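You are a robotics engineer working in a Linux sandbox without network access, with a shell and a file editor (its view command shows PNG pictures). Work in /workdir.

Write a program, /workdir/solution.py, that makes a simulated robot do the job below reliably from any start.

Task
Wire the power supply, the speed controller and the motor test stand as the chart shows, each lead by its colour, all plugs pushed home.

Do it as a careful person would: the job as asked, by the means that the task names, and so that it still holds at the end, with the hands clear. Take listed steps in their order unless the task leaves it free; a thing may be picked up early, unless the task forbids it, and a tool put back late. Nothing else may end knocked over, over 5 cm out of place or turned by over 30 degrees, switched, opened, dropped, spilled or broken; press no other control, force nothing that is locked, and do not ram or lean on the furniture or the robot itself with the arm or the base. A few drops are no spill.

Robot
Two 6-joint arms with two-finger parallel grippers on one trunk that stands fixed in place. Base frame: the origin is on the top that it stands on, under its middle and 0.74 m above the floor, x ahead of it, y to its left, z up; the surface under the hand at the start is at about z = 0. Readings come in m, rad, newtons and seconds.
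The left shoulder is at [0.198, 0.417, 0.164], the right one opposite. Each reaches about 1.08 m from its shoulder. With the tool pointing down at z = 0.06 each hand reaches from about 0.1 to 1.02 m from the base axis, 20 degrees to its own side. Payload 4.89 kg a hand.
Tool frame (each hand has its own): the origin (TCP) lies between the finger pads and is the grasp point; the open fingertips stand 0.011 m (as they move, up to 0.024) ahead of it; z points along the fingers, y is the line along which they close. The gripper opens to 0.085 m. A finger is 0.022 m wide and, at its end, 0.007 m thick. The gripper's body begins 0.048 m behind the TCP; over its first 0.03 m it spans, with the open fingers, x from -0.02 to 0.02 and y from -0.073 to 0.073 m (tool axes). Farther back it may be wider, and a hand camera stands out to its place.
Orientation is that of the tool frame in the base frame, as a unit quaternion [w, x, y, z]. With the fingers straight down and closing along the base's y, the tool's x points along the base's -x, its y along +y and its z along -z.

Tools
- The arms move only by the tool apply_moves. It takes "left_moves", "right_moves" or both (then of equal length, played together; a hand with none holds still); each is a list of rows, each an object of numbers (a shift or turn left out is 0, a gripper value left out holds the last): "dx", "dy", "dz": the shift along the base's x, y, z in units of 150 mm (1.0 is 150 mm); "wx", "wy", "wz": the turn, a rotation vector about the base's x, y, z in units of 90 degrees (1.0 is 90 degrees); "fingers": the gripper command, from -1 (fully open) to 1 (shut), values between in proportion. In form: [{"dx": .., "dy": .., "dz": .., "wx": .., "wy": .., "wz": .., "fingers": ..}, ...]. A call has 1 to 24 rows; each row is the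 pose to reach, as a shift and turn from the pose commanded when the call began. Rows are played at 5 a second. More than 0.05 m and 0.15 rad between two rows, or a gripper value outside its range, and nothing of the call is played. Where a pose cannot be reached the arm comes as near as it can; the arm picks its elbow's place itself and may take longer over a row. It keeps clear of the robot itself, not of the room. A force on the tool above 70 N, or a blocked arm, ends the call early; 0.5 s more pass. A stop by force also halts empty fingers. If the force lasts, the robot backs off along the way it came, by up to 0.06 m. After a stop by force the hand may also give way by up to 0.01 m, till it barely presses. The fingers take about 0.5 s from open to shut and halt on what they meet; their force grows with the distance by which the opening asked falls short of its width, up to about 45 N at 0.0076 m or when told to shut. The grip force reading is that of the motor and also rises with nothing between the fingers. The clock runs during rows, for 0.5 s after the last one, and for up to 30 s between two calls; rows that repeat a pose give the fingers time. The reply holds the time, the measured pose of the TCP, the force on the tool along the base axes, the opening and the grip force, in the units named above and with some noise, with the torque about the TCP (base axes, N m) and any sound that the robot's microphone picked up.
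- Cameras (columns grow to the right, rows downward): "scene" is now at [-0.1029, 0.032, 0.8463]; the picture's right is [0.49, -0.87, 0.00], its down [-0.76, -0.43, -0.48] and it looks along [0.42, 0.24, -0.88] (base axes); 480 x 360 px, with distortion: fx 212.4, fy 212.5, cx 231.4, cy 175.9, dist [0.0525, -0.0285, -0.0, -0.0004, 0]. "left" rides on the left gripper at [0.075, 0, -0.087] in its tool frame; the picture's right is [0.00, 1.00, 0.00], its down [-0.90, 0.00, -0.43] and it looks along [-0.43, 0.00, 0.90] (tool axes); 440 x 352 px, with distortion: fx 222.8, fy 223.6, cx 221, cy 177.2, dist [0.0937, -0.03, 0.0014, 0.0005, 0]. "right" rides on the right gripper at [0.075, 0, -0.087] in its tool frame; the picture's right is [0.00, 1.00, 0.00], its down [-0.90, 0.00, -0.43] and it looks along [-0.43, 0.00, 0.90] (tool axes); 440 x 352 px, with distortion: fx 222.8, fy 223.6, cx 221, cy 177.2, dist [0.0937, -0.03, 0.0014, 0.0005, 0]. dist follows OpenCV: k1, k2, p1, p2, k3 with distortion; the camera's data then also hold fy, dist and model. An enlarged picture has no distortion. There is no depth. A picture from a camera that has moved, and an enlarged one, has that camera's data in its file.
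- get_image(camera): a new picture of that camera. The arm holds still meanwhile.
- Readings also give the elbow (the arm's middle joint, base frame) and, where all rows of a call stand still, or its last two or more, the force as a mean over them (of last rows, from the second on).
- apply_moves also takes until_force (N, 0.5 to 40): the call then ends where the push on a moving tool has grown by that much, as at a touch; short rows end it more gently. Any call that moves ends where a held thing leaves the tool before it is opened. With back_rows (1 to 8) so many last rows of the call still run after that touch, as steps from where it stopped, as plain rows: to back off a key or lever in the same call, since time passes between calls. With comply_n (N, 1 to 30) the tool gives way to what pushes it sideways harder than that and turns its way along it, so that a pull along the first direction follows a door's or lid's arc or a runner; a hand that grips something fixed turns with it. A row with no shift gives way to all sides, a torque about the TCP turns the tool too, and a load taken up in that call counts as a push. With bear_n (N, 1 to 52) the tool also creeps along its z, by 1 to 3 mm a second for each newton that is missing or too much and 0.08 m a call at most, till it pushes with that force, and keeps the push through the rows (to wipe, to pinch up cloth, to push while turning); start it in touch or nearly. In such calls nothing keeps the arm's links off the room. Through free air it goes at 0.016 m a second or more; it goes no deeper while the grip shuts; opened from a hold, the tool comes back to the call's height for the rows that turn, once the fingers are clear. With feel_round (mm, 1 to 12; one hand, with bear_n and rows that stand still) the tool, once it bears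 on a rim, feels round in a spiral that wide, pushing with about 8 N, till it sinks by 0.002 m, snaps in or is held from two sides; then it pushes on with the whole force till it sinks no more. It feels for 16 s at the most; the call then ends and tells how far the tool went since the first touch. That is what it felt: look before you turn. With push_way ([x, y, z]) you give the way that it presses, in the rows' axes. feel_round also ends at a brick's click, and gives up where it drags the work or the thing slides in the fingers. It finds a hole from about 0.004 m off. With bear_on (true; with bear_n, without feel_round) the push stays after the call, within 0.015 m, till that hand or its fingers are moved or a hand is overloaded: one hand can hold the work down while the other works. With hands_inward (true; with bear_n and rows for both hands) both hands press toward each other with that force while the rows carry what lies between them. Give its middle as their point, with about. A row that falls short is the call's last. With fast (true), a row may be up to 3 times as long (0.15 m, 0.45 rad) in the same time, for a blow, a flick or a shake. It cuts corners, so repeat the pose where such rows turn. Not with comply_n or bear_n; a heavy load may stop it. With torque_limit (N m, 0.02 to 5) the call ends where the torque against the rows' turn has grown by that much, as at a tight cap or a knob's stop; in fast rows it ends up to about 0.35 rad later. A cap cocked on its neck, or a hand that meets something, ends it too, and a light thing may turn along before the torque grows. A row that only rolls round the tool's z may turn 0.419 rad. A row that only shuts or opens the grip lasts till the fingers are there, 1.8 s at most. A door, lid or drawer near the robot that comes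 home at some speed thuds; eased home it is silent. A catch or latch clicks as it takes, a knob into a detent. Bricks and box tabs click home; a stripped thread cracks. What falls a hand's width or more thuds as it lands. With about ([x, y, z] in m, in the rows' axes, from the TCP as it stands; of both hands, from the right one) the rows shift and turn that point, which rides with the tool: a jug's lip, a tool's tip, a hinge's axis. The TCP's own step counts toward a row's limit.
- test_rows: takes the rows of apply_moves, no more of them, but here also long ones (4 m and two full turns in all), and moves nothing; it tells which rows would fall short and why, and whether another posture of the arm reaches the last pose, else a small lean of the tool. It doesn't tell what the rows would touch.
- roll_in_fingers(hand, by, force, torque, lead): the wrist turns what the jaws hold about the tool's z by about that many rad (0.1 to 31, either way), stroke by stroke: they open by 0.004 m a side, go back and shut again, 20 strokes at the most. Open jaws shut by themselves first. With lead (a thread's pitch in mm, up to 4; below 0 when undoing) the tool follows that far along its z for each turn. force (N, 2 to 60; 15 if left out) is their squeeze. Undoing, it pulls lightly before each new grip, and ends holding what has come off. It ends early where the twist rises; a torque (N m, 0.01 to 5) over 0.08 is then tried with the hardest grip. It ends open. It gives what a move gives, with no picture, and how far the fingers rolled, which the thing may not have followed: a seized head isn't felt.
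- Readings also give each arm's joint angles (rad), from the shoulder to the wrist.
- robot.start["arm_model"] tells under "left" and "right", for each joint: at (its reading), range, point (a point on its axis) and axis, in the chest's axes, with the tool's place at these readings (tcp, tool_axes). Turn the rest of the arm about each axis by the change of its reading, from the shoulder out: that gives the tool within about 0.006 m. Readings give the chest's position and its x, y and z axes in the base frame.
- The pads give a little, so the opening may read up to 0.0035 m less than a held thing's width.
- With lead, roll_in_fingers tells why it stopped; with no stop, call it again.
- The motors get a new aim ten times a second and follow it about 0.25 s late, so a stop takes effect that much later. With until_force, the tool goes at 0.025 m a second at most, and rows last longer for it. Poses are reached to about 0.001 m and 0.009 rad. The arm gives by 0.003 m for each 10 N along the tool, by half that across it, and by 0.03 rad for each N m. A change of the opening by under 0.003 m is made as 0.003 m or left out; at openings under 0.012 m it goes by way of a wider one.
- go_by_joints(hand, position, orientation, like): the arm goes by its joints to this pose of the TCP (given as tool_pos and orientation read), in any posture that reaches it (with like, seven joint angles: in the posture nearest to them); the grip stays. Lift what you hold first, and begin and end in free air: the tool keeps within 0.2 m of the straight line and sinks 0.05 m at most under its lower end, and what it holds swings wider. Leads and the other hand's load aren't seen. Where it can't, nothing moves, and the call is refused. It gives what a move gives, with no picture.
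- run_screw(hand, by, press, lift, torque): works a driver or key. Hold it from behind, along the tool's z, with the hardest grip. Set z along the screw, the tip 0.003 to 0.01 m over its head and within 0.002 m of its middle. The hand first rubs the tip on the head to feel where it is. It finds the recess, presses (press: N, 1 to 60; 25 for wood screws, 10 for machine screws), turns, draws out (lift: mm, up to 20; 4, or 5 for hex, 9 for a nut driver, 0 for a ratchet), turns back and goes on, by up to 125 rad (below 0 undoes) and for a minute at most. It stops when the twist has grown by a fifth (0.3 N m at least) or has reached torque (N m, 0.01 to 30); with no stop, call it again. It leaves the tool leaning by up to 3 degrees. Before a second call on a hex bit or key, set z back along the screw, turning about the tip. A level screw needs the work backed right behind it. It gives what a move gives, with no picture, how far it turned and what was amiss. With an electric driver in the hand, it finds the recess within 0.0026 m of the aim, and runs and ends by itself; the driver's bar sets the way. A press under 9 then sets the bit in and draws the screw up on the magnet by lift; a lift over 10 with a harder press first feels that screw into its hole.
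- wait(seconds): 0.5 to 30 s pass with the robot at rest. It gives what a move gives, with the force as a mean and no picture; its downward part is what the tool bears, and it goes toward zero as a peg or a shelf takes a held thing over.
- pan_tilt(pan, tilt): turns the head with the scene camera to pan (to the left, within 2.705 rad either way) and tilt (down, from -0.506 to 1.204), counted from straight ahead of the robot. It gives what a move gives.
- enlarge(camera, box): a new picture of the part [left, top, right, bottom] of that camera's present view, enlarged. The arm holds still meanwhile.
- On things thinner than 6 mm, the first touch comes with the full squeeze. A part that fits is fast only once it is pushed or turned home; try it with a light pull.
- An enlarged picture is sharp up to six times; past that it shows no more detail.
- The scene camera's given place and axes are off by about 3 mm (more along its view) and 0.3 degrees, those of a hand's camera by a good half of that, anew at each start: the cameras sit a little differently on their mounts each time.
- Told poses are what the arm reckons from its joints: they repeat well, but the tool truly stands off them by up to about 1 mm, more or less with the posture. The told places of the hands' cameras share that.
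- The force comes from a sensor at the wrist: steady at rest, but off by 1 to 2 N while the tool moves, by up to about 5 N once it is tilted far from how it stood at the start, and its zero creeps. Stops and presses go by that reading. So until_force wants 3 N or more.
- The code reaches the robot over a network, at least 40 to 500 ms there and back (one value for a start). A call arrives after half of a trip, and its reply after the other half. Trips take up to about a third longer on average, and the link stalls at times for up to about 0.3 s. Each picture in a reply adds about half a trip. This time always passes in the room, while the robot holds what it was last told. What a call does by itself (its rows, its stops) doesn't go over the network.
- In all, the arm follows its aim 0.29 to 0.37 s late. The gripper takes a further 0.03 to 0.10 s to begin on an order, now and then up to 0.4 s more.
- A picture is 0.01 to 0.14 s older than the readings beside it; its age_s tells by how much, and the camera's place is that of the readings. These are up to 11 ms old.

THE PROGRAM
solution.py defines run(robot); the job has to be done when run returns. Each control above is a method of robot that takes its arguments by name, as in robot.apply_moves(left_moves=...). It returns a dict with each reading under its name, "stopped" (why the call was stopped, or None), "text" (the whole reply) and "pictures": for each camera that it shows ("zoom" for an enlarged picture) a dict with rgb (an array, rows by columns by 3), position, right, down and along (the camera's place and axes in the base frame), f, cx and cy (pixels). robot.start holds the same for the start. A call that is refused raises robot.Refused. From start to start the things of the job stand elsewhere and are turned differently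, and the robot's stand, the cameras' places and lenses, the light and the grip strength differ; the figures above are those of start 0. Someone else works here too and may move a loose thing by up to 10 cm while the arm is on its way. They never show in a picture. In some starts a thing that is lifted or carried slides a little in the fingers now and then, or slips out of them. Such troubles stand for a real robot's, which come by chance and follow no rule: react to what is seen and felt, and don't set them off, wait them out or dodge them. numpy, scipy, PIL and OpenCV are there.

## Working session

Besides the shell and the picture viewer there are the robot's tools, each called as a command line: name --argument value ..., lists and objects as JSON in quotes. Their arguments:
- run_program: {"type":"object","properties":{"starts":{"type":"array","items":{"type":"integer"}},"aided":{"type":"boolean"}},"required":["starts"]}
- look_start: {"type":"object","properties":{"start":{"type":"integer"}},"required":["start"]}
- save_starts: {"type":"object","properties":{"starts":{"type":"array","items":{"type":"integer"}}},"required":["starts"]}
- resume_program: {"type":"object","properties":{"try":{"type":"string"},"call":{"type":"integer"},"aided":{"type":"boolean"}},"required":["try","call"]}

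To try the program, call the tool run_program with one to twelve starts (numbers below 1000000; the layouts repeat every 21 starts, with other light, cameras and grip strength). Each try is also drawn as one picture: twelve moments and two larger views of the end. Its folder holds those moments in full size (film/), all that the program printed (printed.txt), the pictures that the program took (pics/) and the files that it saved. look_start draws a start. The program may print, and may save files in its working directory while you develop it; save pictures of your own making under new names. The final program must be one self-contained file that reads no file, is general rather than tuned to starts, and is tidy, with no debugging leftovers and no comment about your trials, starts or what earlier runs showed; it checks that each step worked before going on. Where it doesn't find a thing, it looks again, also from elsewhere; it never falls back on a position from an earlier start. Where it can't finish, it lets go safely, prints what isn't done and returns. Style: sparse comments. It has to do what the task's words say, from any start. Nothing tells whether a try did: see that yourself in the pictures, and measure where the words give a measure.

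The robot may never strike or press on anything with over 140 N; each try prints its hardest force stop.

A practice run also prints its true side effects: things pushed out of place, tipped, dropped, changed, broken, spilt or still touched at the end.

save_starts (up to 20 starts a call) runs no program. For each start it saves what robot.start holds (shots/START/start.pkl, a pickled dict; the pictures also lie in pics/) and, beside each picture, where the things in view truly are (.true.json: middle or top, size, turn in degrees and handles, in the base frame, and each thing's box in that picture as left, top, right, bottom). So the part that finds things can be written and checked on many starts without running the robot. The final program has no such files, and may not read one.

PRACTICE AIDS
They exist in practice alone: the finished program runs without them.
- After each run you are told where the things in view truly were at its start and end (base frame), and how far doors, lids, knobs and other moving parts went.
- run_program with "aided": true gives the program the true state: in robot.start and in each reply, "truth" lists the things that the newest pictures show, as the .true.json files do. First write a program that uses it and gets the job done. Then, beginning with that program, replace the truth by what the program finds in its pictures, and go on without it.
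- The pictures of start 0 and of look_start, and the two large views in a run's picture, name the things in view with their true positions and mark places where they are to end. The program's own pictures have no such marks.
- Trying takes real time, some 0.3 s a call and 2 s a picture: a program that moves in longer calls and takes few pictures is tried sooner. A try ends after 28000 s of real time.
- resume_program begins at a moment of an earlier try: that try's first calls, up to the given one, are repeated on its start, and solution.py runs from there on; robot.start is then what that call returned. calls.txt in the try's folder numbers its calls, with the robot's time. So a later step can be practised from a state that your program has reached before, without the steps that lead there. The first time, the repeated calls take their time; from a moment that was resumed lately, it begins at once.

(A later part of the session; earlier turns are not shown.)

```bash
cd /workdir/dev; cat parts/a_head.py parts/b_view.py
```

```text
"""Wires the power supply, the speed controller and the motor stand as the chart shows.

A pose is (x, y, z, bearing, pitch) of the left hand: pitch 0 has the fingers straight down, and a
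positive pitch swings them toward the bearing. A lying plug is taken at +45 degrees, its pin along
the bearing, so that the pin points straight down at -45 degrees.
"""
from collections import namedtuple
from contextlib import suppress
from functools import cache
from itertools import chain, cycle, islice, product

import cv2
import numpy as np
from scipy.optimize import linear_sum_assignment
from scipy.spatial.transform import Rotation

rad = np.radians
UP = np.array([0., 0., 1.])

SOCKETS = ('supply +', 'supply -', 'controller +', 'controller -', 'A', 'B', 'C', 'U', 'V', 'W')
UNITS = ((0, 1), (2, 3, 4, 5, 6), (7, 8, 9))
# The bench set's build, from the middle of the controller's line of sockets.
SOCKET_AT = np.array([[0, y, .06 if y > .2 else .035]
                      for y in (.29, .24, .1, .055, -.01, -.055, -.1, -.23, -.275, -.32)])
HOUSINGS = ((0, (-.025, .2, 0), (.045, .33, .06)),
            (1, (-.025, -.125, 0), (.045, .125, .035)),
            (2, (-.025, -.35, 0), (.045, -.2, .035)),
            (2, (.024, -.366, 0), (.062, -.355, .1)),
            (2, (.024, -.412, .06), (.062, -.36, .1)),
            (2, (.02, -.42, 0), (.066, -.355, .008)))
CHART_WIDTH, CHART_LENGTH, CHART_LEAN = .42, .303, rad(30)
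CHART_DOTS = np.array([(u, .186) for u in (.174, .145, .064, .038, 0, -.026, -.0525, -.1275, -.1535, -.18)])
# Log colour against white paper: lightness, red over green, green over blue.
INKS = {'black': (-1.5, 0, 0), 'red': (-.9, 1.2, 0), 'blue': (-.8, -.6, -.6),
        'white': (0, 0, 0), 'yellow': (-.5, .2, 1.3)}

PIN, BARREL, RELIEF, RADIUS, CORD = .016, .026, .01, .006, .3

Plug = namedtuple('Plug', 'colour front bearing score')


def toward(angle):
    angle = np.asarray(angle, float)
    return np.stack([np.cos(angle), np.sin(angle), 0 * angle], -1)


def wrap(angle):
    return (angle + np.pi) % (2 * np.pi) - np.pi


def ramp(value, zero, one):
    return np.clip((value - zero) / (one - zero), 0, 1)


def grid(*axes):
    return np.stack(np.meshgrid(*axes, indexing='ij'), -1)


def place(frames, points):
    """Points (..., 3) given in upright frames (x, y, turn), for every frame."""
    frames = np.asarray(frames, float)
    x, y, turn = (frames[..., k].reshape(frames.shape[:-1] + (1,) * (points.ndim - 1)) for k in range(3))
    c, s = np.cos(turn), np.sin(turn)
    return np.stack([x + c * points[..., 0] - s * points[..., 1],
                     y + s * points[..., 0] + c * points[..., 1], points[..., 2] + 0 * x], -1)


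def within(frame, points):
    """Base-frame points as seen from an upright frame."""
    return place((0, 0, -frame[2]), points - [frame[0], frame[1], 0])


def on_chart(spots):
    spots = np.asarray(spots, float)
    return np.stack([spots[..., 1] * np.sin(CHART_LEAN), spots[..., 0], spots[..., 1] * np.cos(CHART_LEAN)], -1)


# ---------------------------------------------------------------- seeing

class View:
    """A hand camera's picture in log colour, with what the fingers cover marked as hidden."""

    def __init__(self, picture, opening=.085):
        self.eye = np.array(picture['position'], float)
        self.axes = np.array([picture[k] for k in ('right', 'down', 'along')], float)
        self.focal = np.array([picture['f'], picture.get('fy') or picture['f']])
        self.centre = np.array([picture['cx'], picture['cy']])
        self.lens = picture['dist'][:2] if picture.get('dist') is not None else (0, 0)
        red, green, blue = np.log(np.asarray(picture['rgb'], np.float32) + 4).transpose(2, 0, 1)
        self.colour = np.dstack([(red + green + blue) / 3, red - green, green - blue])
        down, across = ((grid(*map(np.arange, red.shape)) - self.centre[::-1]) / self.focal[::-1]).transpose(2, 0, 1)
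        between = (np.abs(across) < 4 * opening - .05) & (down < .55)
        self.seen = np.float32((down < .12) | between)

    def pixel(self, points):
        local = (points - self.eye) @ self.axes.T
        flat = local[..., :2] / np.maximum(local[..., 2:], 1e-3)
        r2 = np.minimum((flat ** 2).sum(-1, keepdims=True), 2)
        return flat * (1 + self.lens[0] * r2 + self.lens[1] * r2 ** 2) * self.focal + self.centre

    def sample(self, image, points):
        return lookup(image, self.pixel(points))

    def hide(self, corners):
        pixels = np.clip(self.pixel(np.asarray(corners)), -1e4, 1e4)
        cv2.fillConvexPoly(self.seen, cv2.convexHull(np.int32(pixels.round())), 0)


def lookup(image, pixels):
    """Interpolated image values at (column, row) positions; 0 outside."""
    flat = np.float32(pixels).reshape(-1, 2)
    padded = np.resize(flat, (len(flat) // 1024 + 1, 1024, 2))
    values = cv2.remap(np.float32(image), padded, None, cv2.INTER_LINEAR)
    return values.reshape((-1,) + image.shape[2:])[:len(flat)].reshape(pixels.shape[:-1] + image.shape[2:])


def best_frame(score, start, spans, steps, rounds=3):
    """Coarse-to-fine search for the frame with the highest score."""
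    spans, steps = np.array(spans, float), np.array(steps, float)
    for _ in range(rounds):
        frames = start + grid(*[np.arange(-(s // d), s // d + 1) * d for s, d in zip(spans + 1e-9, steps)])
        frames = frames.reshape(-1, len(spans))
        scores = np.concatenate([score(part) for part in np.array_split(frames, len(frames) // 2000 + 1)])
        start, spans, steps = frames[scores.argmax()], np.minimum(spans, steps * 4 / 3), steps / 3
    return start, scores.max()


def find_mount(view, tool, axes):
    """How far the camera sits from where the view puts it, in the tool frame, by the open pads' outline."""
    edges = (((.011, .0435, .011), (.011, .0485, .011), (0, 0, 1)),
             ((.011, .0495, .009), (.011, .0495, .001), (0, 1, 0)),
             ((.009, .0425, .011), (-.009, .0425, .011), (0, -1, 0)),
             ((-.011, .0425, .008), (-.011, .0425, -.022), (0, -1, 0)))
    outline = np.concatenate([np.linspace([*a, *n], [*b, *n], 8) * [1, s, 1, 1, s, 1]
                              for a, b, n in edges for s in (-1, 1)])
    light = cv2.GaussianBlur(np.exp(view.colour[..., 0]), (0, 0), .6)

    def score(offsets):
        inside, outside = (view.sample(light, tool + (outline[:, :3] + s * outline[:, 3:] - offsets[:, None]) @ axes.T)
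                           for s in (-.0005, .0005))
        return np.sqrt(np.maximum(outside - inside, 0)).mean(1)

    return best_frame(score, np.zeros(3), (.007,) * 3, (.001,) * 3)[0] - .0004


def find_blocks(view, blocks, lift, start, spans):
    """Fits a green and an orange rectangle (a0, a1, b0, b1) that `lift` sets into space."""
    shade = view.colour - np.median(view.colour[view.seen > 0], 0)
    masks = [cv2.blur(m * view.seen, (3, 3)) for m in (
        ramp(shade[..., 1], -.08, -.2) * ramp(shade[..., 2], -.35, -.2),
        ramp(shade[..., 1], .15, .35) * ramp(shade[..., 2], -.1, 0))]
    shapes = []
    for a0, a1, b0, b1 in blocks:
        def frame(out):
            spots = grid(np.linspace(a0 - out, a1 + out, 7), np.linspace(b0 - out, b1 + out, 7))
            return lift(np.concatenate([spots[0], spots[-1], spots[1:-1, 0], spots[1:-1, -1]]))
        shapes.append((np.concatenate([frame(-.002), frame(-.01)]), np.concatenate([frame(.002), frame(.01)])))

    def score(frames):
        return sum(view.sample(mask, place(frames, inner)).mean(-1) - .7 * view.sample(mask, place(frames, outer)).mean(-1)
                   for mask, (inner, outer) in zip(masks, shapes)) / 2

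    return best_frame(score, np.array(start), spans, (.012, .012, .08))


def find_row(view, y):
    frame, score = find_blocks(view, ((-.025, .045, -.125, .125), (-.025, .045, -.35, -.2)),
                               lambda s: np.c_[s, np.full(len(s), .035)], (.24, y, 0), (.1, .4, .16))
    return frame if score > .35 else None


def find_chart(view):
    frame, score = find_blocks(view, ((-.0665, .078, .174, .2525), (-.197, -.111, .174, .2525)),
                               on_chart, (.49, view.eye[1], 0), (.14, .3, .4))
    return frame if score > .3 else None


def read_chart(view, chart):
    """The two sockets of each colour, from the terminal dots; None unless all ten are clear."""
    patch = grid([-.002, 0, .002], [-.002, 0, .002]).reshape(-1, 2)
    dots = place(chart, on_chart(CHART_DOTS[:, None] + patch))
    paper = place(chart, on_chart(grid(np.linspace(-.15, .15, 30), [.095, .165]).reshape(-1, 2)))
    if view.sample(view.seen, dots).min() < 1:
        return None
    shades = np.median(view.sample(view.colour, dots), 1) - np.median(view.sample(view.colour, paper), 0)
    misfit = np.linalg.norm((shades[:, None] - list(INKS.values())) * [.6, 1, 1], axis=-1)
    inks = linear_sum_assignment(np.repeat(misfit, 2, 1))[1] // 2
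    if (inks != misfit.argmin(1)).any():
        return None
    return {colour: tuple(np.flatnonzero(inks == k)) for k, colour in enumerate(INKS)}


def find_rings(view, sockets):
    """Shifts a unit's sockets onto the round edges of their rings; None if they don't show."""
    rays = toward(np.linspace(0, 2 * np.pi, 24, endpoint=False))
    image = cv2.GaussianBlur(view.colour * np.float32([1, 1.5, 1.5]), (0, 0), .6)

    def score(shifts):
        middles = (sockets + np.pad(shifts, ((0, 0), (0, 1)))[:, None])[:, :, None]
        step = view.sample(image, middles + .0072 * rays) - view.sample(image, middles + .0088 * rays)
        strength = np.linalg.norm(step.mean(2), axis=-1)
        evenness = strength / (np.linalg.norm(step, axis=-1).mean(2) + .03)
        return (np.sqrt(strength) * evenness).mean(1)

    if view.sample(view.seen, sockets[:, None] + .022 * rays).min() < 1:
        return None
    shift, best = best_frame(score, np.zeros(2), (.014, .014), (.001, .001))
    return sockets + [*shift, 0] if best > .17 else None


def find_ring(view, socket, across):
    """A socket's middle from a low view, which tells how high it is and how far across."""
    rays = toward(np.linspace(0, 2 * np.pi, 32, endpoint=False))
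    image = cv2.GaussianBlur(view.colour, (0, 0), .8)

    def score(shifts):
        middles = (socket + shifts @ [across, UP])[:, None]
        total = 0
        for inner, outer, weight in ((.0074, .0086, .6), (.0017, .0027, .4)):
            step = view.sample(image, middles + inner * rays) - view.sample(image, middles + outer * rays)
            total += weight * np.sqrt(np.minimum(np.linalg.norm(step, axis=-1), .5)).mean(1)
        return total

    shift, best = best_frame(score, np.zeros(2), (.008, .007), (.0004, .0002), 2)
    return socket + shift @ [across, UP], best


def find_held(view, tip, axes):
    """The tip and tilt of a held plug, fitted to its outline from where it should be.

    The rows of `axes` run along the pin, across it and toward the camera's side.
    """
    both = (-1, 1)
    outline = np.array([(0, s, .0008, 1, 0, 0) for s in np.linspace(-.0005, .0005, 4)]
                       + [(-a, s * (.0009 + .42 * a), 0, .4, s * .92, 0) for a in np.linspace(.0004, .0023, 5) for s in both]
                       + [(-a, s * .002, 0, 0, s, 0) for a in np.linspace(.004, .012, 5) for s in both]
                       + [(-PIN, s * .0056 * np.sin(a), .0056 * np.cos(a), 1, 0, 0)
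                          for a in np.linspace(.1, 1, 5) for s in both])
    image = cv2.GaussianBlur(view.colour, (0, 0), 1)

    def posed(frames, points):
        tilt = Rotation.from_rotvec(np.pad(frames[:, 2:], ((0, 0), (1, 0)))).as_matrix()
        tilted = (points + [PIN, 0, 0]) @ tilt.transpose(0, 2, 1) - [PIN, 0, 0]
        return tip + (tilted + np.pad(frames[:, None, :2], ((0, 0), (0, 0), (0, 1)))) @ axes

    def score(frames):
        inside, outside = (view.sample(image, posed(frames, outline[:, :3] + s * .0003 * outline[:, 3:])) for s in both)
        return np.sqrt(np.minimum(np.linalg.norm(inside - outside, axis=-1), .8)).mean(1)

    frame, best = best_frame(score, np.zeros(4), (.012, .004, .4, .12), (.0004, .0004, .08, .06))
    return posed(frame[None], np.zeros((1, 3)))[0, 0], frame, best


def plug_stands(view, socket):
    """Whether a barrel stands over a socket, by its contrast with the housing on both sides."""
    across = toward(np.arctan2(*(view.eye - socket)[1::-1]) + np.pi / 2)
    spots = socket + grid(np.linspace(.018, .026, 5), [-.0085, -.0045, .0045, .0085]) @ [UP, across]
    shades = view.sample(view.colour, spots)
    return np.median(np.linalg.norm(shades[:, 1:3] - shades[:, ::3], axis=-1).mean(1)) > .12


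def lead_masks(shade):
    """How far each pixel has each lead's colour, from its log colour against the beige bench."""
    light, warm, sunny = np.moveaxis(shade, -1, 0)
    blue = ramp(sunny, -.3, -.55) * ramp(warm, -.15, -.3)
    plain = ramp(warm, .2, .1) * (1 - cv2.dilate(blue, np.ones((5, 5))))
    return {'red': ramp(warm, .3, .6) * ramp(sunny, .7, .4),
            'yellow': ramp(sunny, .4, .8) * ramp(warm, .7, .45),
            'blue': blue,
            'black': plain * ramp(sunny + warm / 2 + .08 * light, -.02, -.11) * ramp(light, -.35, -.6),
            'white': plain * ramp(sunny + warm / 2, -.03, -.11) * ramp(light, -.4, -.15)}


class Bench:
    """A view spread out flat at the height of a lying plug, and the leads that it shows."""

    def __init__(self, view, low, high, cell):
        self.low, self.cell = np.array(low[:2], float), cell
        self.points = grid(np.arange(low[0], high[0], cell), np.arange(low[1], high[1], cell), [RADIUS])[:, :, 0]
        self.eye = view.eye
        self.seen = np.float32(view.sample(view.seen, self.points) > .99)
        colour = view.sample(view.colour, self.points)
        usual = np.median(colour[self.seen > 0], 0) if self.seen.any() else np.zeros(3)
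        shade = np.float32(colour - usual) * self.seen[..., None]
        small = cv2.resize(shade, None, fx=cell / .003, fy=cell / .003, interpolation=cv2.INTER_AREA)
        ground = cv2.medianBlur(np.uint8(np.clip(small * 128 + 128, 0, 255)), 21) / np.float32(128) - 1
        shade -= cv2.resize(ground, shade.shape[1::-1]) * self.seen[..., None]
        self.shade = cv2.GaussianBlur(shade, (0, 0), .8)
        self.masks = lead_masks(self.shade)

    def at(self, image, points):
        return lookup(image, ((points[..., :2] - self.low) / self.cell)[..., ::-1])

    def cord(self, colour):
        """Points, 2 mm apart, on top of the lead of this colour."""
        every = round(.002 / self.cell)
        mask = np.uint8(self.masks[colour] > .6)
        thick = cv2.morphologyEx(mask, cv2.MORPH_OPEN, cv2.getStructuringElement(cv2.MORPH_ELLIPSE, (4 * every + 1,) * 2))
        tops = np.dstack([self.points[..., :2], np.where(thick, 2 * RADIUS, .004)])
        return tops[::every, ::every][mask[::every, ::every] > 0]

    def plugs(self, colour):
        mask = self.masks[colour]
        brass = ramp(self.shade[..., 2], .12, .32) * ramp(self.shade[..., 1], .5, .35)

        near = cv2.dilate(mask, np.ones((int(.011 / self.cell),) * 2))
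        body = np.linspace(-BARREL + .001, -.001, 9)
        pin = strip(np.linspace(.002, PIN - .004, 5), [-.0008, .0008])
        parts = ((mask, strip(body, [-.0048, -.003, 0, .003, .0048]), 1),
                 (mask, strip(body, [-.009, -.0072, .0072, .009]), -.6),
                 (mask, strip([.001, .003, .006], [-.005, -.0035, .0035, .005]), -.5),
                 (mask, strip(-BARREL - np.array([.002, .005, .008]), [-.0025, .0025]), .25),
                 (near, strip([-BARREL - .022, -BARREL - .028], [0]), .15),
                 (near, strip([PIN + .009, PIN + .013], [0]), -.3),
                 (brass, pin, .4))

        def score(frames):
            return sum(weight * self.at(image, place(frames, spots)).mean(-1) for image, spots, weight in parts)

        size = int(.009 / self.cell) | 1
        thick = cv2.blur(mask, (size, size))
        turns = np.arange(0, 2 * np.pi, rad(10))
        found = []
        for _ in range(8):
            spot = np.unravel_index(thick.argmax(), thick.shape)
            if thick[spot] < .55:
                break
            middle = self.points[spot]
            thick[np.linalg.norm(self.points - middle, axis=-1) < .015] = 0
            starts = np.concatenate([np.c_[(middle + d * toward(turns) + s * toward(turns + np.pi / 2))[:, :2], turns]
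                                     for d in np.arange(.002, .03, .003) for s in (-.002, 0, .002)])
            scores = score(starts)
            facing = np.cos(starts[:, 2] - starts[scores.argmax(), 2]) > 0
            for way in (facing, ~facing):
                frame, fit = best_frame(score, starts[way][scores[way].argmax()],
                                        (.003, .003, .12), (.001, .001, .04), 2)
                whole = self.at(self.seen, place(frame, strip([-BARREL - .005, .006], [0]))).min() > .9
                if whole and fit > 1.05 and self.at(brass, place(frame, pin)).mean() > .3:
                    front, ahead = np.r_[frame[:2], RADIUS], toward(frame[2])
                    overhang = .004 * ((front - self.eye) @ ahead) / self.eye[2]
                    found.append(Plug(colour, front - overhang * ahead, frame[2], fit))
        return distinct(found)


def strip(along, across):
    return grid(along, across, [RADIUS]).reshape(-1, 3)


def middle_of(plug):
    return plug.front - BARREL / 2 * toward(plug.bearing)


def distinct(plugs):
    kept = []
    for plug in sorted(plugs, key=lambda p: -p.score):
        if all(np.linalg.norm(middle_of(plug) - middle_of(other)) > .028 for other in kept):
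            kept.append(plug)
    return kept
```

```bash
cd /workdir/dev; cat parts/c_arm.py
```

```text
# ---------------------------------------------------------------- moving

OPEN = .085
SNAG = 12.
CAMERA = np.array([.075, 0, -.087])
CAMERA_AXES = np.array([[0, 1, 0], [-.902, 0, -.432], [-.432, 0, .902]])
FINGER_END, PAD_CORNER = np.array([0, 0, .0235]), np.array([-.011, 0, .0235])


class Setback(Exception):
    """A step didn't work; the job goes on from a new look."""


def tool_axes(poses):
    ahead, pitch = toward(poses[..., 3]), poses[..., 4, None]
    x, z = np.cos(pitch) * ahead + np.sin(pitch) * UP, np.sin(pitch) * ahead - np.cos(pitch) * UP
    return np.stack([x, np.cross(z, x), z], -1)


def pose_with(tool_point, at, bearing, pitch):
    """The pose that brings a point of the tool to a place."""
    pose = np.array([0, 0, 0, bearing, pitch], float)
    pose[:3] = at - tool_axes(pose) @ tool_point
    return pose


def shifted(pose, by):
    return pose + [*by, 0, 0]


def steps(poses, length=.02, turn=.1):
    """The straight path through the poses, cut into short steps."""
    path = []
    for a, b in zip(poses, poses[1:]):
        count = int(np.ceil(max(np.linalg.norm((b - a)[:3]) / length, np.linalg.norm((b - a)[3:]) / turn, 1e-6)))
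        path.extend(np.linspace(a, b, count + 1)[1:])


def hand_balls(opening):
    """Balls (x, y, z, radius) in the tool frame that enclose the hand and its camera."""
    half = opening / 2
    outline = np.array([(.011, half + .007, .0235), (.011, half + .013, -.005),
                        (.0175, half + .0315, -.0265), (.02, .061 + .15 * opening, -.063)])
    edge = np.concatenate([np.linspace(a, b, 5, endpoint=False) for a, b in zip(outline, outline[1:])] + [outline[-1:]])
    fingers = np.concatenate([edge * [sx, sy, 1] for sx, sy in product((-1, -.4, .3, 1), (-1, 0, 1))
                              if sy or abs(sx) == 1])
    body = [(0, y, -.08, .025) for y in (-.04, .04)] + [(0, 0, z, .043) for z in np.arange(-.095, -.31, -.035)]
    return np.concatenate([np.pad(fingers, ((0, 0), (0, 1))), body, [(.083, 0, -.103, .03), (.05, 0, -.125, .025)]])


def box_gap(points, low, high):
    beyond = np.maximum(low - points, points - high)
    return np.linalg.norm(np.maximum(beyond, 0), axis=-1) + np.minimum(beyond.max(-1), 0)


class Room:
    """What the left arm can reach, and what stands in its way."""

    def __init__(self, base):
        self.base = base
        self.row = self.chart = None
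        self.boxes, self.cord_ends = [], []
        self.fixtures = [((.74, -2, -1), (2, 2, 2)), ((-.3, -.08, 0), (.09, .08, 1)),
                         ((-.1, -.55, 0), (.17, -.2, 1.1)), ((-.1, -.5, .66), (.36, -.21, 1.1))]

    def posture(self, poses):
        """Heading of the arm, roll of the wrist, whether the joints allow it, and balls for the links."""
        axes = tool_axes(poses)
        x, z = axes[..., 0], axes[..., 2]
        wrist = poses[:, :3] - .242 * z - self.base
        radius = np.hypot(wrist[:, 0], wrist[:, 1])
        heading = np.arctan2(wrist[:, 1], wrist[:, 0]) + np.arcsin(np.minimum(.134 / radius, 1))
        ahead, side = toward(heading), toward(heading - np.pi / 2)
        lean = np.arctan2(-(z * ahead).sum(1), -z[:, 2])[:, None]
        link = np.cos(lean) * ahead - np.sin(lean) * UP
        end = wrist - .134 * side - .1 * link
        span = np.linalg.norm(end, axis=1)
        lift = (np.arctan2(end[:, 2], (end * ahead).sum(1))
                + np.arccos(np.clip((.425 ** 2 - .392 ** 2 + span ** 2) / (.85 * span), -1, 1)))[:, None]
        elbow = .425 * (np.cos(lift) * ahead + np.sin(lift) * UP)
        roll = np.arctan2((x * np.cross(z, link)).sum(1), -(x * link).sum(1))
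        possible = (radius > .2) & (span > .16) & (span < .8) & (np.abs(roll) < 3.03)
        lower = [elbow + k * (end - elbow) for k in (.2, .4, .6, .8)]
        lower += [end + k * side for k in (-.02, .04, .1, .16)] + [wrist - .05 * link, wrist + .03 * link]
        upper = [k * elbow + .138 * side for k in (0, .15, .3, .5)] + [0 * side, 0 * side - .1 * UP]
        return heading, roll, possible, np.stack(lower, 1) + self.base, np.stack(upper, 1) + self.base

    def unwound(self, pose):
        """The same pose, its bearing counted the way the wrist has to turn to get there."""
        heading = self.posture(pose[None])[0][0]
        return np.r_[pose[:3], heading + (pose[3] - heading) % (2 * np.pi), pose[4]]

    def clearance(self, path, opening):
        """The smallest gap along a path; negative where it can't be followed."""
        _, roll, possible, lower, upper = self.posture(path)
        if not possible.all() or np.abs(np.diff(roll)).max(initial=0) > 1:
            return -1.
        balls = hand_balls(opening)
        hand = path[:, None, :3] + balls[:, :3] @ tool_axes(path).transpose(0, 2, 1)
        points = np.concatenate([hand, lower], 1)
        radii = np.r_[balls[:, 3], np.full(lower.shape[1], .05)]
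        gaps = [box_gap(points, *box) for box in self.fixtures]
        gaps.append(np.where(radii > 0, points[..., 2], 1))
        if self.row is not None:
            local = within(self.row, points)
            gaps += [box_gap(local, *box) for box in self.boxes]
            gaps += [np.where(radii > 0, np.linalg.norm(points - spot, axis=-1) - .01, 1) for spot in self.cord_ends]
        if self.chart is not None:
            local = within(self.chart, points)
            face = local[..., 2] * np.sin(CHART_LEAN) - local[..., 0] * np.cos(CHART_LEAN)
            gaps.append(np.maximum(face, box_gap(local, (0, -CHART_WIDTH / 2, -1), (.2, CHART_WIDTH / 2, .266))) - .004)
        few = (balls[:, 3] > 0) | (np.arange(len(balls)) % 7 == 0)
        own = np.linalg.norm(hand[:, few, None] - upper[:, None], axis=-1) - balls[few, 3, None] - .085
        return min((np.min(gaps, 0) - radii).min(), own.min())

    def routes(self, start, goal, height):
        """Ways from start to goal by the lane in front of the units, the plainest first."""
        lane = self.row[0] if self.row is not None else .225
        for reach, unwind, rise, upright, out in product((1, .42), (0, 1), (0, .06, .14), (0, .5, 1), (.14, .2, .1)):
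            up, down = (np.array([np.clip(p[0], lane + out, lane + out + .06), max(p[1], self.base[1] - reach),
                                  max(p[2], height + rise), p[3], p[4] * (1 - upright)]) for p in (start, goal))
            yield [up, np.r_[(up + down)[:3] / 2, np.pi, 0], down, goal] if unwind else [up, down, goal]

    def first_clear(self, start, ways, opening, allowed=None):
        """The first of these lists of poses that the arm can follow from start."""
        for way in ways:
            poses = [self.unwound(p) for p in (start, *way)]
            ends = [self.clearance(p[None], opening) for p in (poses[0], poses[-1])]
            path = steps(poses)
            if ends[1] > 0 and (allowed is None or allowed(path)):
                if self.clearance(path, opening) > min(.015, min(ends) / 2, min(ends)) - .002:
                    return poses[1:]
        return None


class Hand:
    """The left hand."""

    def __init__(self, robot, room):
        self.robot, self.room = robot, room
        self.reply = robot.start
        self.opening = OPEN
        self.wary = False
        self.heard = {'snap': 0, 'pop': 0}
        self.whole = robot.start['pictures']['left']
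        self.camera = self.axes.T @ np.subtract(self.whole['position'], self.reply['left_tool_pos'])
        self.backdrops = []

    def call(self, name, **arguments):
        self.reply = {**self.reply, **getattr(self.robot, name)(**arguments)}
        for sound in self.heard:
            self.heard[sound] += sound in self.reply['text'].partition('heard')[2]
        return self.reply

    @property
    def axes(self):
        w, x, y, z = self.reply['left_orientation']
        return Rotation.from_quat([x, y, z, w]).as_matrix()

    @property
    def pose(self):
        a = self.axes
        return self.room.unwound(np.array([*self.reply['left_tool_pos'], np.arctan2(a[0, 1], -a[1, 1]),
                                           np.arctan2(a[2, 0], -a[2, 2])]))

    @property
    def width(self):
        return self.reply['left_gripper_width']

    @property
    def force(self):
        return np.array(self.reply['left_wrist_force'])

    def where(self, tool_point):
        return self.reply['left_tool_pos'] + self.axes @ tool_point

    def play(self, shifts, turns=(0, 0, 0), openings=None, **options):
        table = np.empty((len(shifts), 7))
        table[:, :3], table[:, 3:6] = np.divide(shifts, .15), np.divide(turns, np.pi / 2)
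        table[:, 6] = 1 - 2 * (self.opening if openings is None else openings) / OPEN
        rows = [dict(zip(('dx', 'dy', 'dz', 'wx', 'wy', 'wz', 'fingers'), row)) for row in table.tolist()]
        self.call('apply_moves', left_moves=rows, **options)
        self.opening = self.opening if openings is None else openings[-1]

    def follow(self, poses, step=.04, opening=None, rest=1, snag=None):
        """Goes through the poses; False if the arm was stopped or fell short.

        With a snag force, and after any stop, it goes slowly and returns a little when something holds it back.
        """
        snag = snag or self.wary * SNAG
        if opening is not None:
            self.opening = opening
        corners = [self.pose, *map(self.room.unwound, poses)]
        path = steps(corners, step, min(.135, step * 5))
        for part in np.array_split(path, len(path) // (24 - rest) + 1):
            part = np.concatenate([part, np.repeat(part[-1:], rest, 0)])
            turns = Rotation.from_matrix(tool_axes(part) @ self.axes.T).as_rotvec()
            self.play(part[:, :3] - self.reply['left_tool_pos'], turns, **({'until_force': snag} if snag else {}))
            if self.reply['stopped'] or np.linalg.norm(self.pose[:3] - part[-1, :3]) > .022:
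                self.wary = False
                if snag:
                    self.retrace(np.vstack([corners[0], steps(corners, .012)]))
                self.wary = True
                return False
        return True

    def retrace(self, path):
        here = np.linalg.norm((path - self.pose) * [1, 1, 1, .1, .1], axis=1).argmin()
        log('SNAG', self.reply['stopped'])
        self.follow(path[here::-1][:14], step=.02)

    def go(self, poses, **options):
        if not self.follow(poses, **options):
            raise Setback('the arm was held up')

    def go_any(self, ways, allowed=None, **options):
        poses = self.room.first_clear(self.pose, ways, max(self.opening, self.width, options.get('opening', 0)), allowed)
        if poses is None:
            raise Setback('no clear way for the arm')
        self.go(poses, **options)
        self.wary = False

    def travel(self, goal, height=.2, **options):
        self.go_any(chain([[goal]], self.room.routes(self.pose, goal, height)), **options)

    def open(self, opening):
        self.opening = opening
        self.play(np.zeros((2, 3)))

    def close(self, thickness):
        """Shuts the fingers, slowly over the last millimetres."""
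        self.play(np.zeros((5, 3)), openings=np.maximum(thickness + np.array([.004, .0005, -.0025, -.007, -1]), 0))

    @property
    def holds(self):
        return self.opening == 0 and self.width > .002

    def press(self, force, rows, **options):
        self.play(np.zeros((rows, 3)), bear_n=float(force), push_way=[0, 0, -1], **options)

    def seen(self, picture):
        return View({**picture, 'position': self.where(self.camera)}, self.width)

    def view(self):
        self.whole = self.call('get_image', camera='left')['pictures']['left']
        self.backdrops.append(self.whole['rgb'])
        return self.seen(self.whole)

    def calibrate(self):
        """Finds the camera's true place on the hand from the open fingers in the pictures so far."""
        self.view()
        blend = self.seen({**self.whole, 'rgb': np.mean(self.backdrops, 0)})
        self.camera = self.camera + find_mount(blend, self.pose[:3], self.axes)

    def zoom(self, point, factor):
        """An enlarged view round a point."""
        local = CAMERA_AXES @ self.axes.T @ (point - self.where(self.camera))
        size = np.array(self.whole['rgb'].shape[1::-1])
        half = size / factor / 2
        middle = local[:2] / local[2] * self.whole['f'] + [self.whole['cx'], self.whole['cy']]
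        middle = np.clip(middle, half, size - half)
        box = [int(round(v)) for v in (*(middle - half), *(middle + half))]
        return self.seen(self.call('enlarge', camera='left', box=box)['pictures']['zoom'])
```

```bash
cd /workdir/dev; sed -n 1,420p parts/d_job.py
```

```text
# ---------------------------------------------------------------- the job

TAKE, SET = rad(45), rad(-45)
NARROW, PINCH = .024, .018
GRIPPED = .0095, .014
GRIP_AT = .0205
PIN_WAY = np.array([1, 0, 1]) / np.sqrt(2)
PIN_TIP = PAD_CORNER + .0055 * np.array([1, 0, -1]) / np.sqrt(2) + (GRIP_AT + PIN) * PIN_WAY
PIN_AXES = np.array([PIN_WAY, [0, 1, 0], np.array([1, 0, -1]) / np.sqrt(2)])
CORD_END = PIN_TIP - (PIN + BARREL + RELIEF) * PIN_WAY
LANES = np.arange(.09, .175, .01)
SKEWS = np.linspace(-.7, .7, 15)
DANGLE, HANG, TRAIL = .36, .045, .235
SURVEYS = ((-.32, 0, .32), .115), ((-.38, -.14, .14, .38), .15)
ROUNDS = 32
NOTHING = np.zeros((0, 3))

Grasp = namedtuple('Grasp', 'cost plug spot pose opening')
Landing = namedtuple('Landing', 'cost socket poses plug')
Sighting = namedtuple('Sighting', 'tip pitch ring clear')


def over(grasp):
    return shifted(grasp, .11 * UP - .03 * toward(grasp[3]))


def crowding(others, spot, pose, opening):
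    """How badly other leads would be in the way of fingers that grip at a spot."""
    along, across, top = np.abs(within((*spot[:2], pose[3]), others)).T
    underside = along if pose[4] else np.where(along < .012, .002, 1)
    met = np.sort(np.r_[np.zeros(4), (top - underside)[across < opening / 2 + .007]])[-4:]
    return 150 * met.mean() + .2 * min(1, ((along < .03) & (across < .021)).sum() / 20)


class Job:
    def __init__(self, robot):
        self.robot = robot
        shoulder = np.add(robot.start['chest position'], robot.start['arm_model']['left']['point'][0])
        self.room = Room(shoulder)
        self.hand = Hand(robot, self.room)
        self.wiring = {}
        self.sockets = self.approaches = None
        self.seated = {}
        self.doubted, self.rechecked = set(), set()
        self.plugs, self.cords = {}, {}
        self.colour = None
        self.misses = dict.fromkeys(INKS, 0)
        self.shunned, self.tried = NOTHING, NOTHING

    # ---- finding things

    def raise_arms(self):
        """Lifts both hands and parks the right one high over its own shoulder."""
        def rows(side, goal, count):
            shift = (goal - np.array(self.hand.reply[side + '_tool_pos'])) / .15
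            return [dict(zip(('dx', 'dy', 'dz'), map(float, shift * k / count))) for k in range(1, count + 1)]

        tops = {side: np.r_[self.hand.reply[side + '_tool_pos'][:2], .42] for side in ('left', 'right')}
        self.hand.call('apply_moves', **{side + '_moves': rows(side, top, 6) for side, top in tops.items()})
        self.hand.call('apply_moves', right_moves=rows('right', np.array([.3, -.29, .69]), 18))

    def look_from(self, eye, pitch, height=.2):
        self.hand.travel(pose_with(CAMERA, eye, np.pi, rad(pitch)), height, opening=OPEN, rest=2)

    def find_units(self):
        for y in (.3, .1, .5, .2):
            self.look_from((.36, y, .52), 20, .4)
            row = find_row(self.hand.view(), y)
            if row is not None:
                self.room.row = row
                self.sockets = place(row, SOCKET_AT)
                self.update_room()
                return
        raise Setback('the controller and the motor stand are not to be seen')

    def study_chart(self):
        y = .27
        for other in (.1, .45, .2, .35, 0, .55):
            self.look_from((.29, y, .47), -25, .4)
            chart = find_chart(self.hand.view())
            if chart is not None and abs(chart[1] - y) < .09:
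                wiring = read_chart(self.hand.zoom(place(chart, on_chart([(0, .17)]))[0], 1.2), chart)
                if wiring:
                    self.room.chart, self.wiring = chart, wiring
                    return
            y = other if chart is None or abs(chart[1] - y) < .02 else chart[1]
        raise Setback('the chart cannot be read')

    def find_sockets(self):
        rough = place(self.room.row, SOCKET_AT)
        for unit in map(list, UNITS):
            middle = rough[unit].mean(0)
            for x, y, z in ((.04, 0, .27), (.08, .05, .25), (.08, -.05, .3), (.13, 0, .25)):
                self.look_from(middle + [x, y, z], 12)
                rings = find_rings(self.hand.zoom(middle, 1.9), rough[unit])
                if rings is not None:
                    self.sockets[unit] = rings
                    break
            else:
                raise Setback('the socket %s is not to be seen' % SOCKETS[unit[0]])
        slope, _ = np.polyfit(self.sockets[:, 1], self.sockets[:, 0], 1)
        middle = (self.sockets - place((0, 0, -slope), SOCKET_AT)).mean(0)
        self.room.row = np.array([middle[0], middle[1], -slope])
        self.update_room()

    def solids(self):
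        """Boxes round the units and the seated plugs, in the row's frame."""
        boxes = [(np.array(low), np.array(high)) for _, low, high in HOUSINGS]
        tops = within(self.room.row, self.sockets)
        return boxes + [(tops[k] - [RADIUS, RADIUS, 0], tops[k] + [RADIUS, RADIUS, .04]) for k in self.seated]

    def update_room(self):
        beyond = [((-1, .49, 0), (1, 2, .08)), ((-1, -2, 0), (1, -.64, .08))]
        self.room.boxes = self.solids() + beyond
        self.room.cord_ends = [self.sockets[k] + .052 * UP for k in self.seated]
        self.approaches = cache(self.find_approaches)

    def bench(self, view, low, high, cell):
        for lo, hi in self.solids():
            view.hide(place(self.room.row, grid(*zip(lo - .002, hi + .002)).reshape(-1, 3)))
        edge = CHART_WIDTH / 2 + .004
        view.hide(place(self.room.chart, on_chart(grid([-edge, edge], [-.004, CHART_LENGTH + .01]).reshape(-1, 2))))
        return Bench(view, low, high, cell)

    def open_colours(self):
        return [colour for colour, ends in self.wiring.items() if not self.seated.keys() >= set(ends)]

    def anchor(self, colour):
        """The socket that holds one end of this lead, if any."""
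        return next((k for k in self.wiring[colour] if k in self.seated), None)

    def spanned(self, socket):
        """Whether a lead that is already wired passes this socket."""
        return any(a < socket < b and a in self.seated and b in self.seated for a, b in self.wiring.values())

    def by_shoulder(self, colour):
        """Whether the slack of this lead, once wired, could lean on the arm's foot behind the units."""
        ends = list(self.wiring[colour])
        return ends[0] in UNITS[0] and abs(self.sockets[ends, 1].mean() - self.room.base[1]) < .135

    def survey(self, stations, out):
        """Looks along the bench for the leads."""
        plugs, cords = {c: [] for c in self.open_colours()}, {c: [NOTHING] for c in INKS}
        eyes = place(self.room.row, np.array([(out, y, .4) for y in stations]))
        if abs(eyes[0, 1] - self.hand.pose[1]) > abs(eyes[-1, 1] - self.hand.pose[1]):
            eyes = eyes[::-1]
        for eye in eyes:
            if self.room.clearance(self.room.unwound(pose_with(CAMERA, eye, np.pi, rad(5)))[None], OPEN) < .01:
                continue
            self.look_from(eye, 5)
            view = self.hand.zoom(eye * [1, 1, 0] + [.015, 0, 0], 1.6)
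            bench = self.bench(view, eye - [.2, .24, 0], eye + [.24, .24, 0], .001)
            for colour in plugs:
                plugs[colour] += [p._replace(score=p.score - abs(p.front[1] - eye[1])) for p in bench.plugs(colour)]
            for colour in cords:
                cords[colour].append(bench.cord(colour))
        self.plugs = {colour: distinct(found) for colour, found in plugs.items()}
        self.cords = {colour: np.concatenate(found) for colour, found in cords.items()}

    # ---- planning

    def other_leads(self, colour):
        return np.concatenate([points for c, points in self.cords.items() if c != colour])

    def gap_for(self, pose, opening):
        """The room that the hand has when it comes down to grip something."""
        return min(self.room.clearance(steps([over(pose), shifted(pose, .04 * UP), pose]), opening),
                   self.room.clearance(over(pose)[None], OPEN) - .007)

    def upright(self, spot, bearing, opening):
        """The pose that grips at a spot straight from above, if there is room."""
        poses = np.array([self.room.unwound(pose_with(FINGER_END, spot, bearing + d, 0)) for d in (0, np.pi)])
        poses = poses[np.argsort(np.abs(self.room.posture(poses)[1]))]
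        return next((pose for pose in poses if self.gap_for(pose, opening) > .003), None)

    def untangled(self, pose, anchor, socket):
        """The approaches to a lead's second socket that don't wind its cord round the fingers on the way from a pose."""
        away = self.sockets[anchor] - pose[:3]
        cord = np.arctan2(away[1], away[0]) % (2 * np.pi)
        return [bearing for bearing in self.approaches(socket)
                if (pose[3] - cord) * np.sign(self.seat_pose(socket, bearing, 0)[3] - cord) > .4]

    def grasp(self, plug, others=NOTHING, openings=(NARROW,), anchor=None):
        """The best way to take a lying plug: aslant, ready for a socket, or else upright, to lay it better."""
        anchor = self.anchor(plug.colour) if anchor is None else anchor
        holds = [(abs(skew), GRIP_AT, skew, TAKE) for skew in SKEWS]
        holds += [(1.2 + 10 * abs(back - BARREL / 2), back, 0, 0) for back in (.013, .003, .023)]
        options = []
        for (cost, back, skew, pitch), least in product(holds, openings):
            spot = (plug.front - back * toward(plug.bearing)) * [1, 1, 0] + (.0005 if pitch else .002) * UP
            pose, opening = pose_with(PAD_CORNER, spot, plug.bearing + skew, pitch), least + .02 * skew ** 2
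            cost += crowding(others, spot, pose, opening) + 50 * (NARROW - least)
            cost += 1.2 * (np.linalg.norm(self.tried - [*spot[:2], pitch], axis=1) < .008).sum()
            options.append(Grasp(cost, plug, spot, pose, opening))
        best = None
        for option in sorted(options, key=lambda g: g.cost):
            if best and option.cost >= best.cost:
                break
            if option.pose[4]:
                pose = self.room.unwound(option.pose)
                winds = anchor is not None and not self.untangled(pose, anchor, sum(self.wiring[plug.colour]) - anchor)
                gap = -1 if winds else self.gap_for(pose, option.opening)
            else:
                pose = self.upright(option.spot, plug.bearing, option.opening)
                gap = -1 if pose is None else 1
            cost = option.cost + .3 * ramp(gap, .012, .003)
            if gap > .003 and not (best and cost >= best.cost):
                best = option._replace(cost=cost, pose=pose)
        return best

    def seat_pose(self, socket, bearing, height):
        return self.room.unwound(pose_with(PIN_TIP, self.sockets[socket] + height * UP, bearing, SET))

    def before(self, socket, bearing):
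        return shifted(self.seat_pose(socket, bearing, .035), .03 * toward(bearing))

    def find_approaches(self, socket):
        """Bearings from which the hand can seat a plug in this socket, best first."""
        found = []
        for turn in rad([0, 10, -10, 20, -20, 30, -30, 40, -40]):
            bearing = self.room.row[2] + turn
            seat = self.seat_pose(socket, bearing, -PIN)
            path = steps([self.before(socket, bearing), shifted(seat, .03 * UP), shifted(seat, .012 * UP)])
            away = steps([shifted(seat, .004 * UP), shifted(seat, .03 * toward(bearing) + .008 * UP)])
            turned = [[0, 0, 0, d, 0] for d in (-.04, .04)]
            gap = min(self.room.clearance(np.concatenate([path + d, away[::-1] + d]), NARROW) for d in turned)
            if gap > .004:
                found.append(bearing)
        return found

    def lying(self, colour, lane, y, bearing):
        """A plug laid in the lane, and how awkward it would be to take it from about there."""
        plug = Plug(colour, place(self.room.row, np.array([lane, y, RADIUS])), self.room.row[2] + bearing, 0)
        off = within((*middle_of(plug)[:2], plug.bearing), self.other_leads(colour))
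        cost = 1 - np.exp(-np.exp(-(off[:, 0] / .04) ** 2 - (off[:, 1] / .025) ** 2).sum() / 100)
        cost += .5 * ramp(within(self.room.chart, plug.front)[0], -.07, -.02)
        return plug, cost + .5 * (np.linalg.norm(self.shunned - plug.front, axis=1) < .03).sum()

    def handy(self, plug):
        """Whether a plug could be taken aslant even if it came to lie a little differently."""
        strays = (plug._replace(front=plug.front + [.015 * a, 0, 0], bearing=plug.bearing + b)
                  for a, b in product((-1, 1), np.sign(plug.bearing) * np.array([-.5, .1])))
        return all(grasp and grasp.pose[4] for grasp in map(self.grasp, strays))

    def berths(self, near):
        """Handy places in the lane for the free plug of the present lead, best first."""
        anchor = self.anchor(self.colour)
        y = within(self.room.row, near if anchor is None else self.sockets[anchor])[1]
        options = []
        for lane, side, out in product(LANES[::2], (-1, 1), (.04, .08, .12, .2, -.04) if anchor is None else (.15, .18, .21)):
            plug, cost = self.lying(self.colour, lane, y + side * out, side * np.pi / 2)
            if -.53 < y + side * out < .4 and (anchor is None or np.hypot(lane, out) < .235):
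                options.append((cost + 4 * np.linalg.norm(plug.front - near), plug))
        return filter(self.handy, (plug for _, plug in sorted(options, key=lambda o: o[0])))

    def landings(self, colour):
        """Ways to lay a hanging lead's free plug in the lane while the held one goes to a socket, best first."""
        ys = within(self.room.row, self.sockets)[:, 1]
        options = []
        for (first, second), side, lane in product((self.wiring[colour], self.wiring[colour][::-1]), (-1, 1), LANES):
            out = side * np.sqrt(TRAIL ** 2 - lane ** 2)
            plug, cost = self.lying(colour, lane, ys[first] + out, np.arctan2(out, lane + .03))
            grasp = self.grasp(plug, anchor=first) if self.approaches(second) and -.53 < ys[first] + out < .4 else None
            # Brought round from the far side, the cord takes a twist that keeps its slack from falling back.
            cost += 2 * (self.by_shoulder(colour) and side * (ys[second] - ys[first]) > 0)
            cost += .3 * self.spanned(second)
            for bearing in self.approaches(first)[:4] if grasp else ():
                # With the free plug right behind the hand, the cord would lie across the socket.
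                extra = .6 * ramp(side * (plug.bearing - bearing), .65, .2) + .5 * abs(bearing - self.room.row[2])
                extra += grasp.cost ** 2 + 1.2 * (grasp.pose[4] == 0) + 4 * abs(lane - .13)
                options.append((cost + extra, first, bearing, lane, side, plug))
        for cost, first, bearing, lane, side, plug in sorted(options, key=lambda o: o[0]):
            for pitch in rad([-45, -30, -15, 0]):
                poses = self.trail(first, bearing, lane, side, pitch)
                if self.room.clearance(steps(poses), .012) > .005:
                    yield Landing(cost, first, poses, plug)
                    break

    def trail(self, socket, bearing, lane, side, pitch):
        """Poses that let the free plug touch down, draw it along the lane and end over the socket.

        The cord stays nearly taut, which keeps it off the socket.
        """
        hover = self.seat_pose(socket, bearing, .014)
        y = within(self.room.row, self.sockets[socket])[1]
        poses = []
        for along, z in ((.28, DANGLE), (.26, .27), (.03, .24), (-.02, .17)):
            hanging = place(self.room.row, np.array([lane - .01, y + along * side, z]))
            turned = np.array([pose_with(CORD_END, hanging + HANG * toward(b), b, pitch)
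                               for b in np.linspace(hover[3], np.pi, 30)])
            heading, roll = self.room.posture(turned)[:2]
            poses.append(turned[np.argmax((np.abs(roll) < 2.9) & (np.abs(turned[:, 3] - heading - np.pi) < np.pi))])
        return poses + [shifted(hover, .03 * toward(bearing) + .03 * UP), shifted(hover, .008 * UP), hover]

    def plan_landing(self, colour, start):
        """The best landing that the arm can get to from start, its poses led in by the way there."""
        for landing in islice(self.landings(colour), 12):
            way = self.room.first_clear(start, self.room.routes(start, landing.poses[0], DANGLE), .012)
            if way is not None:
                return way, landing
        raise Setback('no room to lay the %s lead' % colour)

    def tether(self):
        """Tells whether a path keeps the held plug within the cord's length of the lead's seated one."""
        anchor = self.anchor(self.colour)
        if anchor is None:
            return None

        def reach(path):
            ends = path[:, :3] + tool_axes(path) @ CORD_END
            return np.linalg.norm(ends - self.sockets[anchor] - (BARREL + RELIEF) * UP, axis=1).max()

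        limit = max(CORD - .018, reach(self.hand.pose[None]) + .003)
        return lambda path: reach(path) < limit

    def arches(self, anchor, socket):
        """Ways for a lead's second plug that lift the slack over the units and drop it behind them."""
        start, fixed, goal = self.hand.pose, self.sockets[anchor], self.sockets[socket]
        span = np.linalg.norm((goal - fixed)[:2])
        backs = (.02, 0) if self.by_shoulder(self.colour) else (.08, .06, .04, .02, 0)
        if self.spanned(socket) or span > CORD - .05:
            # Coming from behind, the pin would pull the other lead's cord onto the socket.
            backs = (-.03, -.015, 0)
        for bearing, back, rise in product(self.untangled(start, anchor, socket), backs, (.14, .19, .24)):
            hover = self.seat_pose(socket, bearing, .03)
            slack = np.sqrt(max((CORD - .035) ** 2 - span ** 2 - back ** 2, 0))
            top = fixed[2] + np.clip(slack - .016, .06, .16) - goal[2]
            high = shifted(self.seat_pose(socket, bearing, top), (0 if slack > .07 else .1) * (fixed - goal) * [1, 1, 0])
            lifted = np.array([start[0], .85 * start[1] + .15 * fixed[1], rise,
                               start[3] + .3 * np.clip(high[3] - start[3], -1, 1), start[4] / 3])
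            behind = -back * toward(self.room.row[2])
            way = [lifted, shifted(high, .05 * toward(bearing))]
            if back > 0:
                way += [shifted(high, behind), shifted(hover, behind + .02 * UP), hover]
            else:
                way += [shifted(high, behind), shifted(hover, behind - .016 * UP)]
            yield way + [self.seat_pose(socket, bearing, .014)]

    def choose(self):
        """The lead to go on with, and the best way to take it; leads that span others' sockets come last."""
        def span(colour):
            return abs(np.diff(SOCKET_AT[list(self.wiring[colour]), 1])[0])

        colours = self.open_colours()
        options = []
        for colour in colours:
            a, b = self.wiring[colour]
            covered = sum(span(c) < span(colour) - .02 and any(a < k < b for k in self.wiring[c]) for c in colours)
            grasps = filter(None, (self.grasp(plug, self.other_leads(colour)) for plug in self.plugs[colour]))
            best = min(grasps, key=lambda g: g.cost, default=None)
            cost = (min(best.cost, 1) if best else 1.1) + 1.2 * covered + .2 * (a not in UNITS[0])
            options.append((cost + .3 * self.misses[colour] - 3 * (self.anchor(colour) is not None), colour, best))
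        return min(options, key=lambda o: o[0])[1:]

    def pinches(self, cord, others, middle):
        """Poses that pinch a cord where it runs free, best first: near its ends, and upright rather than aslant."""
        spots = []
        for spot in cord[np.unique(np.round(cord / .008), axis=0, return_index=True)[1]]:
            near = cord[np.linalg.norm(cord - spot, axis=1) < .02]
            if len(near) > 25:
                spread, ways = np.linalg.eigh(np.cov(near[:, :2].T))
                frame = np.r_[near.mean(0)[:2], np.arctan2(ways[1, 1], ways[0, 1])]
                if spread[0] < .0022 ** 2 and spread[1] > .009 ** 2:
                    off = np.abs(within(frame, others))
                    cost = min(1, ((off[:, 0] < .017) & (off[:, 1] < .016)).sum() / 8)
                    cost += .3 * min(1, ((off[:, 0] < .03) & (off[:, 1] < .03)).sum() / 20)
                    cost += (np.linalg.norm(self.shunned - spot, axis=1) < .03).sum()
                    spots.append((cost + 4 * abs(np.linalg.norm(frame[:2] - middle[:2]) - .13), frame))
        spots = [(np.array([x, y, .0005]), bearing) for _, (x, y, bearing) in sorted(spots, key=lambda s: s[0])]
        yield from (pose for pose in (self.upright(*spot, PINCH) for spot in spots) if pose is not None)
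        for lean, (spot, bearing), side, turn in product((.35, .55), spots, (-1, 1), (0, np.pi)):
            pose = self.room.unwound(pose_with(PAD_CORNER, spot, bearing + turn + side * (lean + .15), lean))
            if self.gap_for(pose, PINCH) > .003:
                yield pose

    # ---- handling

    def look_close(self, point):
        return self.bench(self.hand.zoom(point, 2.4), point - .085, point + .085, .0005)

    def close_on(self, pose, opening, least, most):
        """Grips something on the bench; lets go again unless it is as thick as it should be."""
        hand = self.hand
        hand.go([shifted(pose, .035 * UP)], opening=opening, step=.03, rest=0)
        hand.go([shifted(pose, .008 * UP), pose], step=.01)
        hand.close((least + most) / 2)
        if hand.reply['stopped'] or hand.pose[2] > pose[2] + .003 or not least < hand.width < most:
            hand.open(opening)
            raise Setback('the fingers do not hold the %s lead alone' % self.colour)

    def shun(self, grasp):
        """Notes a grip as tried, so that another is preferred if the plug is still there afterwards."""
        self.tried = np.vstack([self.tried, [*grasp.spot[:2], grasp.pose[4]]])

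    def take(self, grasp):
        """Takes a lying plug aslant, after laying it better if need be."""
        looks = 0
        for _ in range(7):
            if grasp is None:
                break
            self.hand.travel(over(grasp.pose), opening=OPEN, rest=2)
            planned, looks = grasp, looks + 1
            if looks < 4:
                bench = self.look_close(middle_of(grasp.plug))
                plug = min(bench.plugs(self.colour), key=lambda p: np.linalg.norm(p.front - grasp.plug.front), default=None)
                if plug is None:
                    self.shun(grasp)
                    raise Setback('the %s plug is not where it should be' % self.colour)
                others = np.concatenate([bench.cord(c) for c in INKS if c != self.colour])
                grasp = self.grasp(plug, others, (NARROW, PINCH))
                log('      close', plug.front, np.degrees(plug.bearing).round(), round(plug.score, 2), 'off', (plug.front - planned.plug.front)[:2], grasp and (round(float(grasp.cost), 2), np.degrees(grasp.pose[3:]).round()))
            if grasp and np.linalg.norm((grasp.pose - planned.pose) * [1, 1, 1, .06, 1]) < .05:
                self.shun(grasp)
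                self.close_on(grasp.pose, grasp.opening, *GRIPPED)
                if grasp.pose[4]:
                    return
                grasp, looks = self.grasp(self.lay(plug)), 0
        raise Setback('no room to take the %s plug' % self.colour)

    def lay(self, plug):
```

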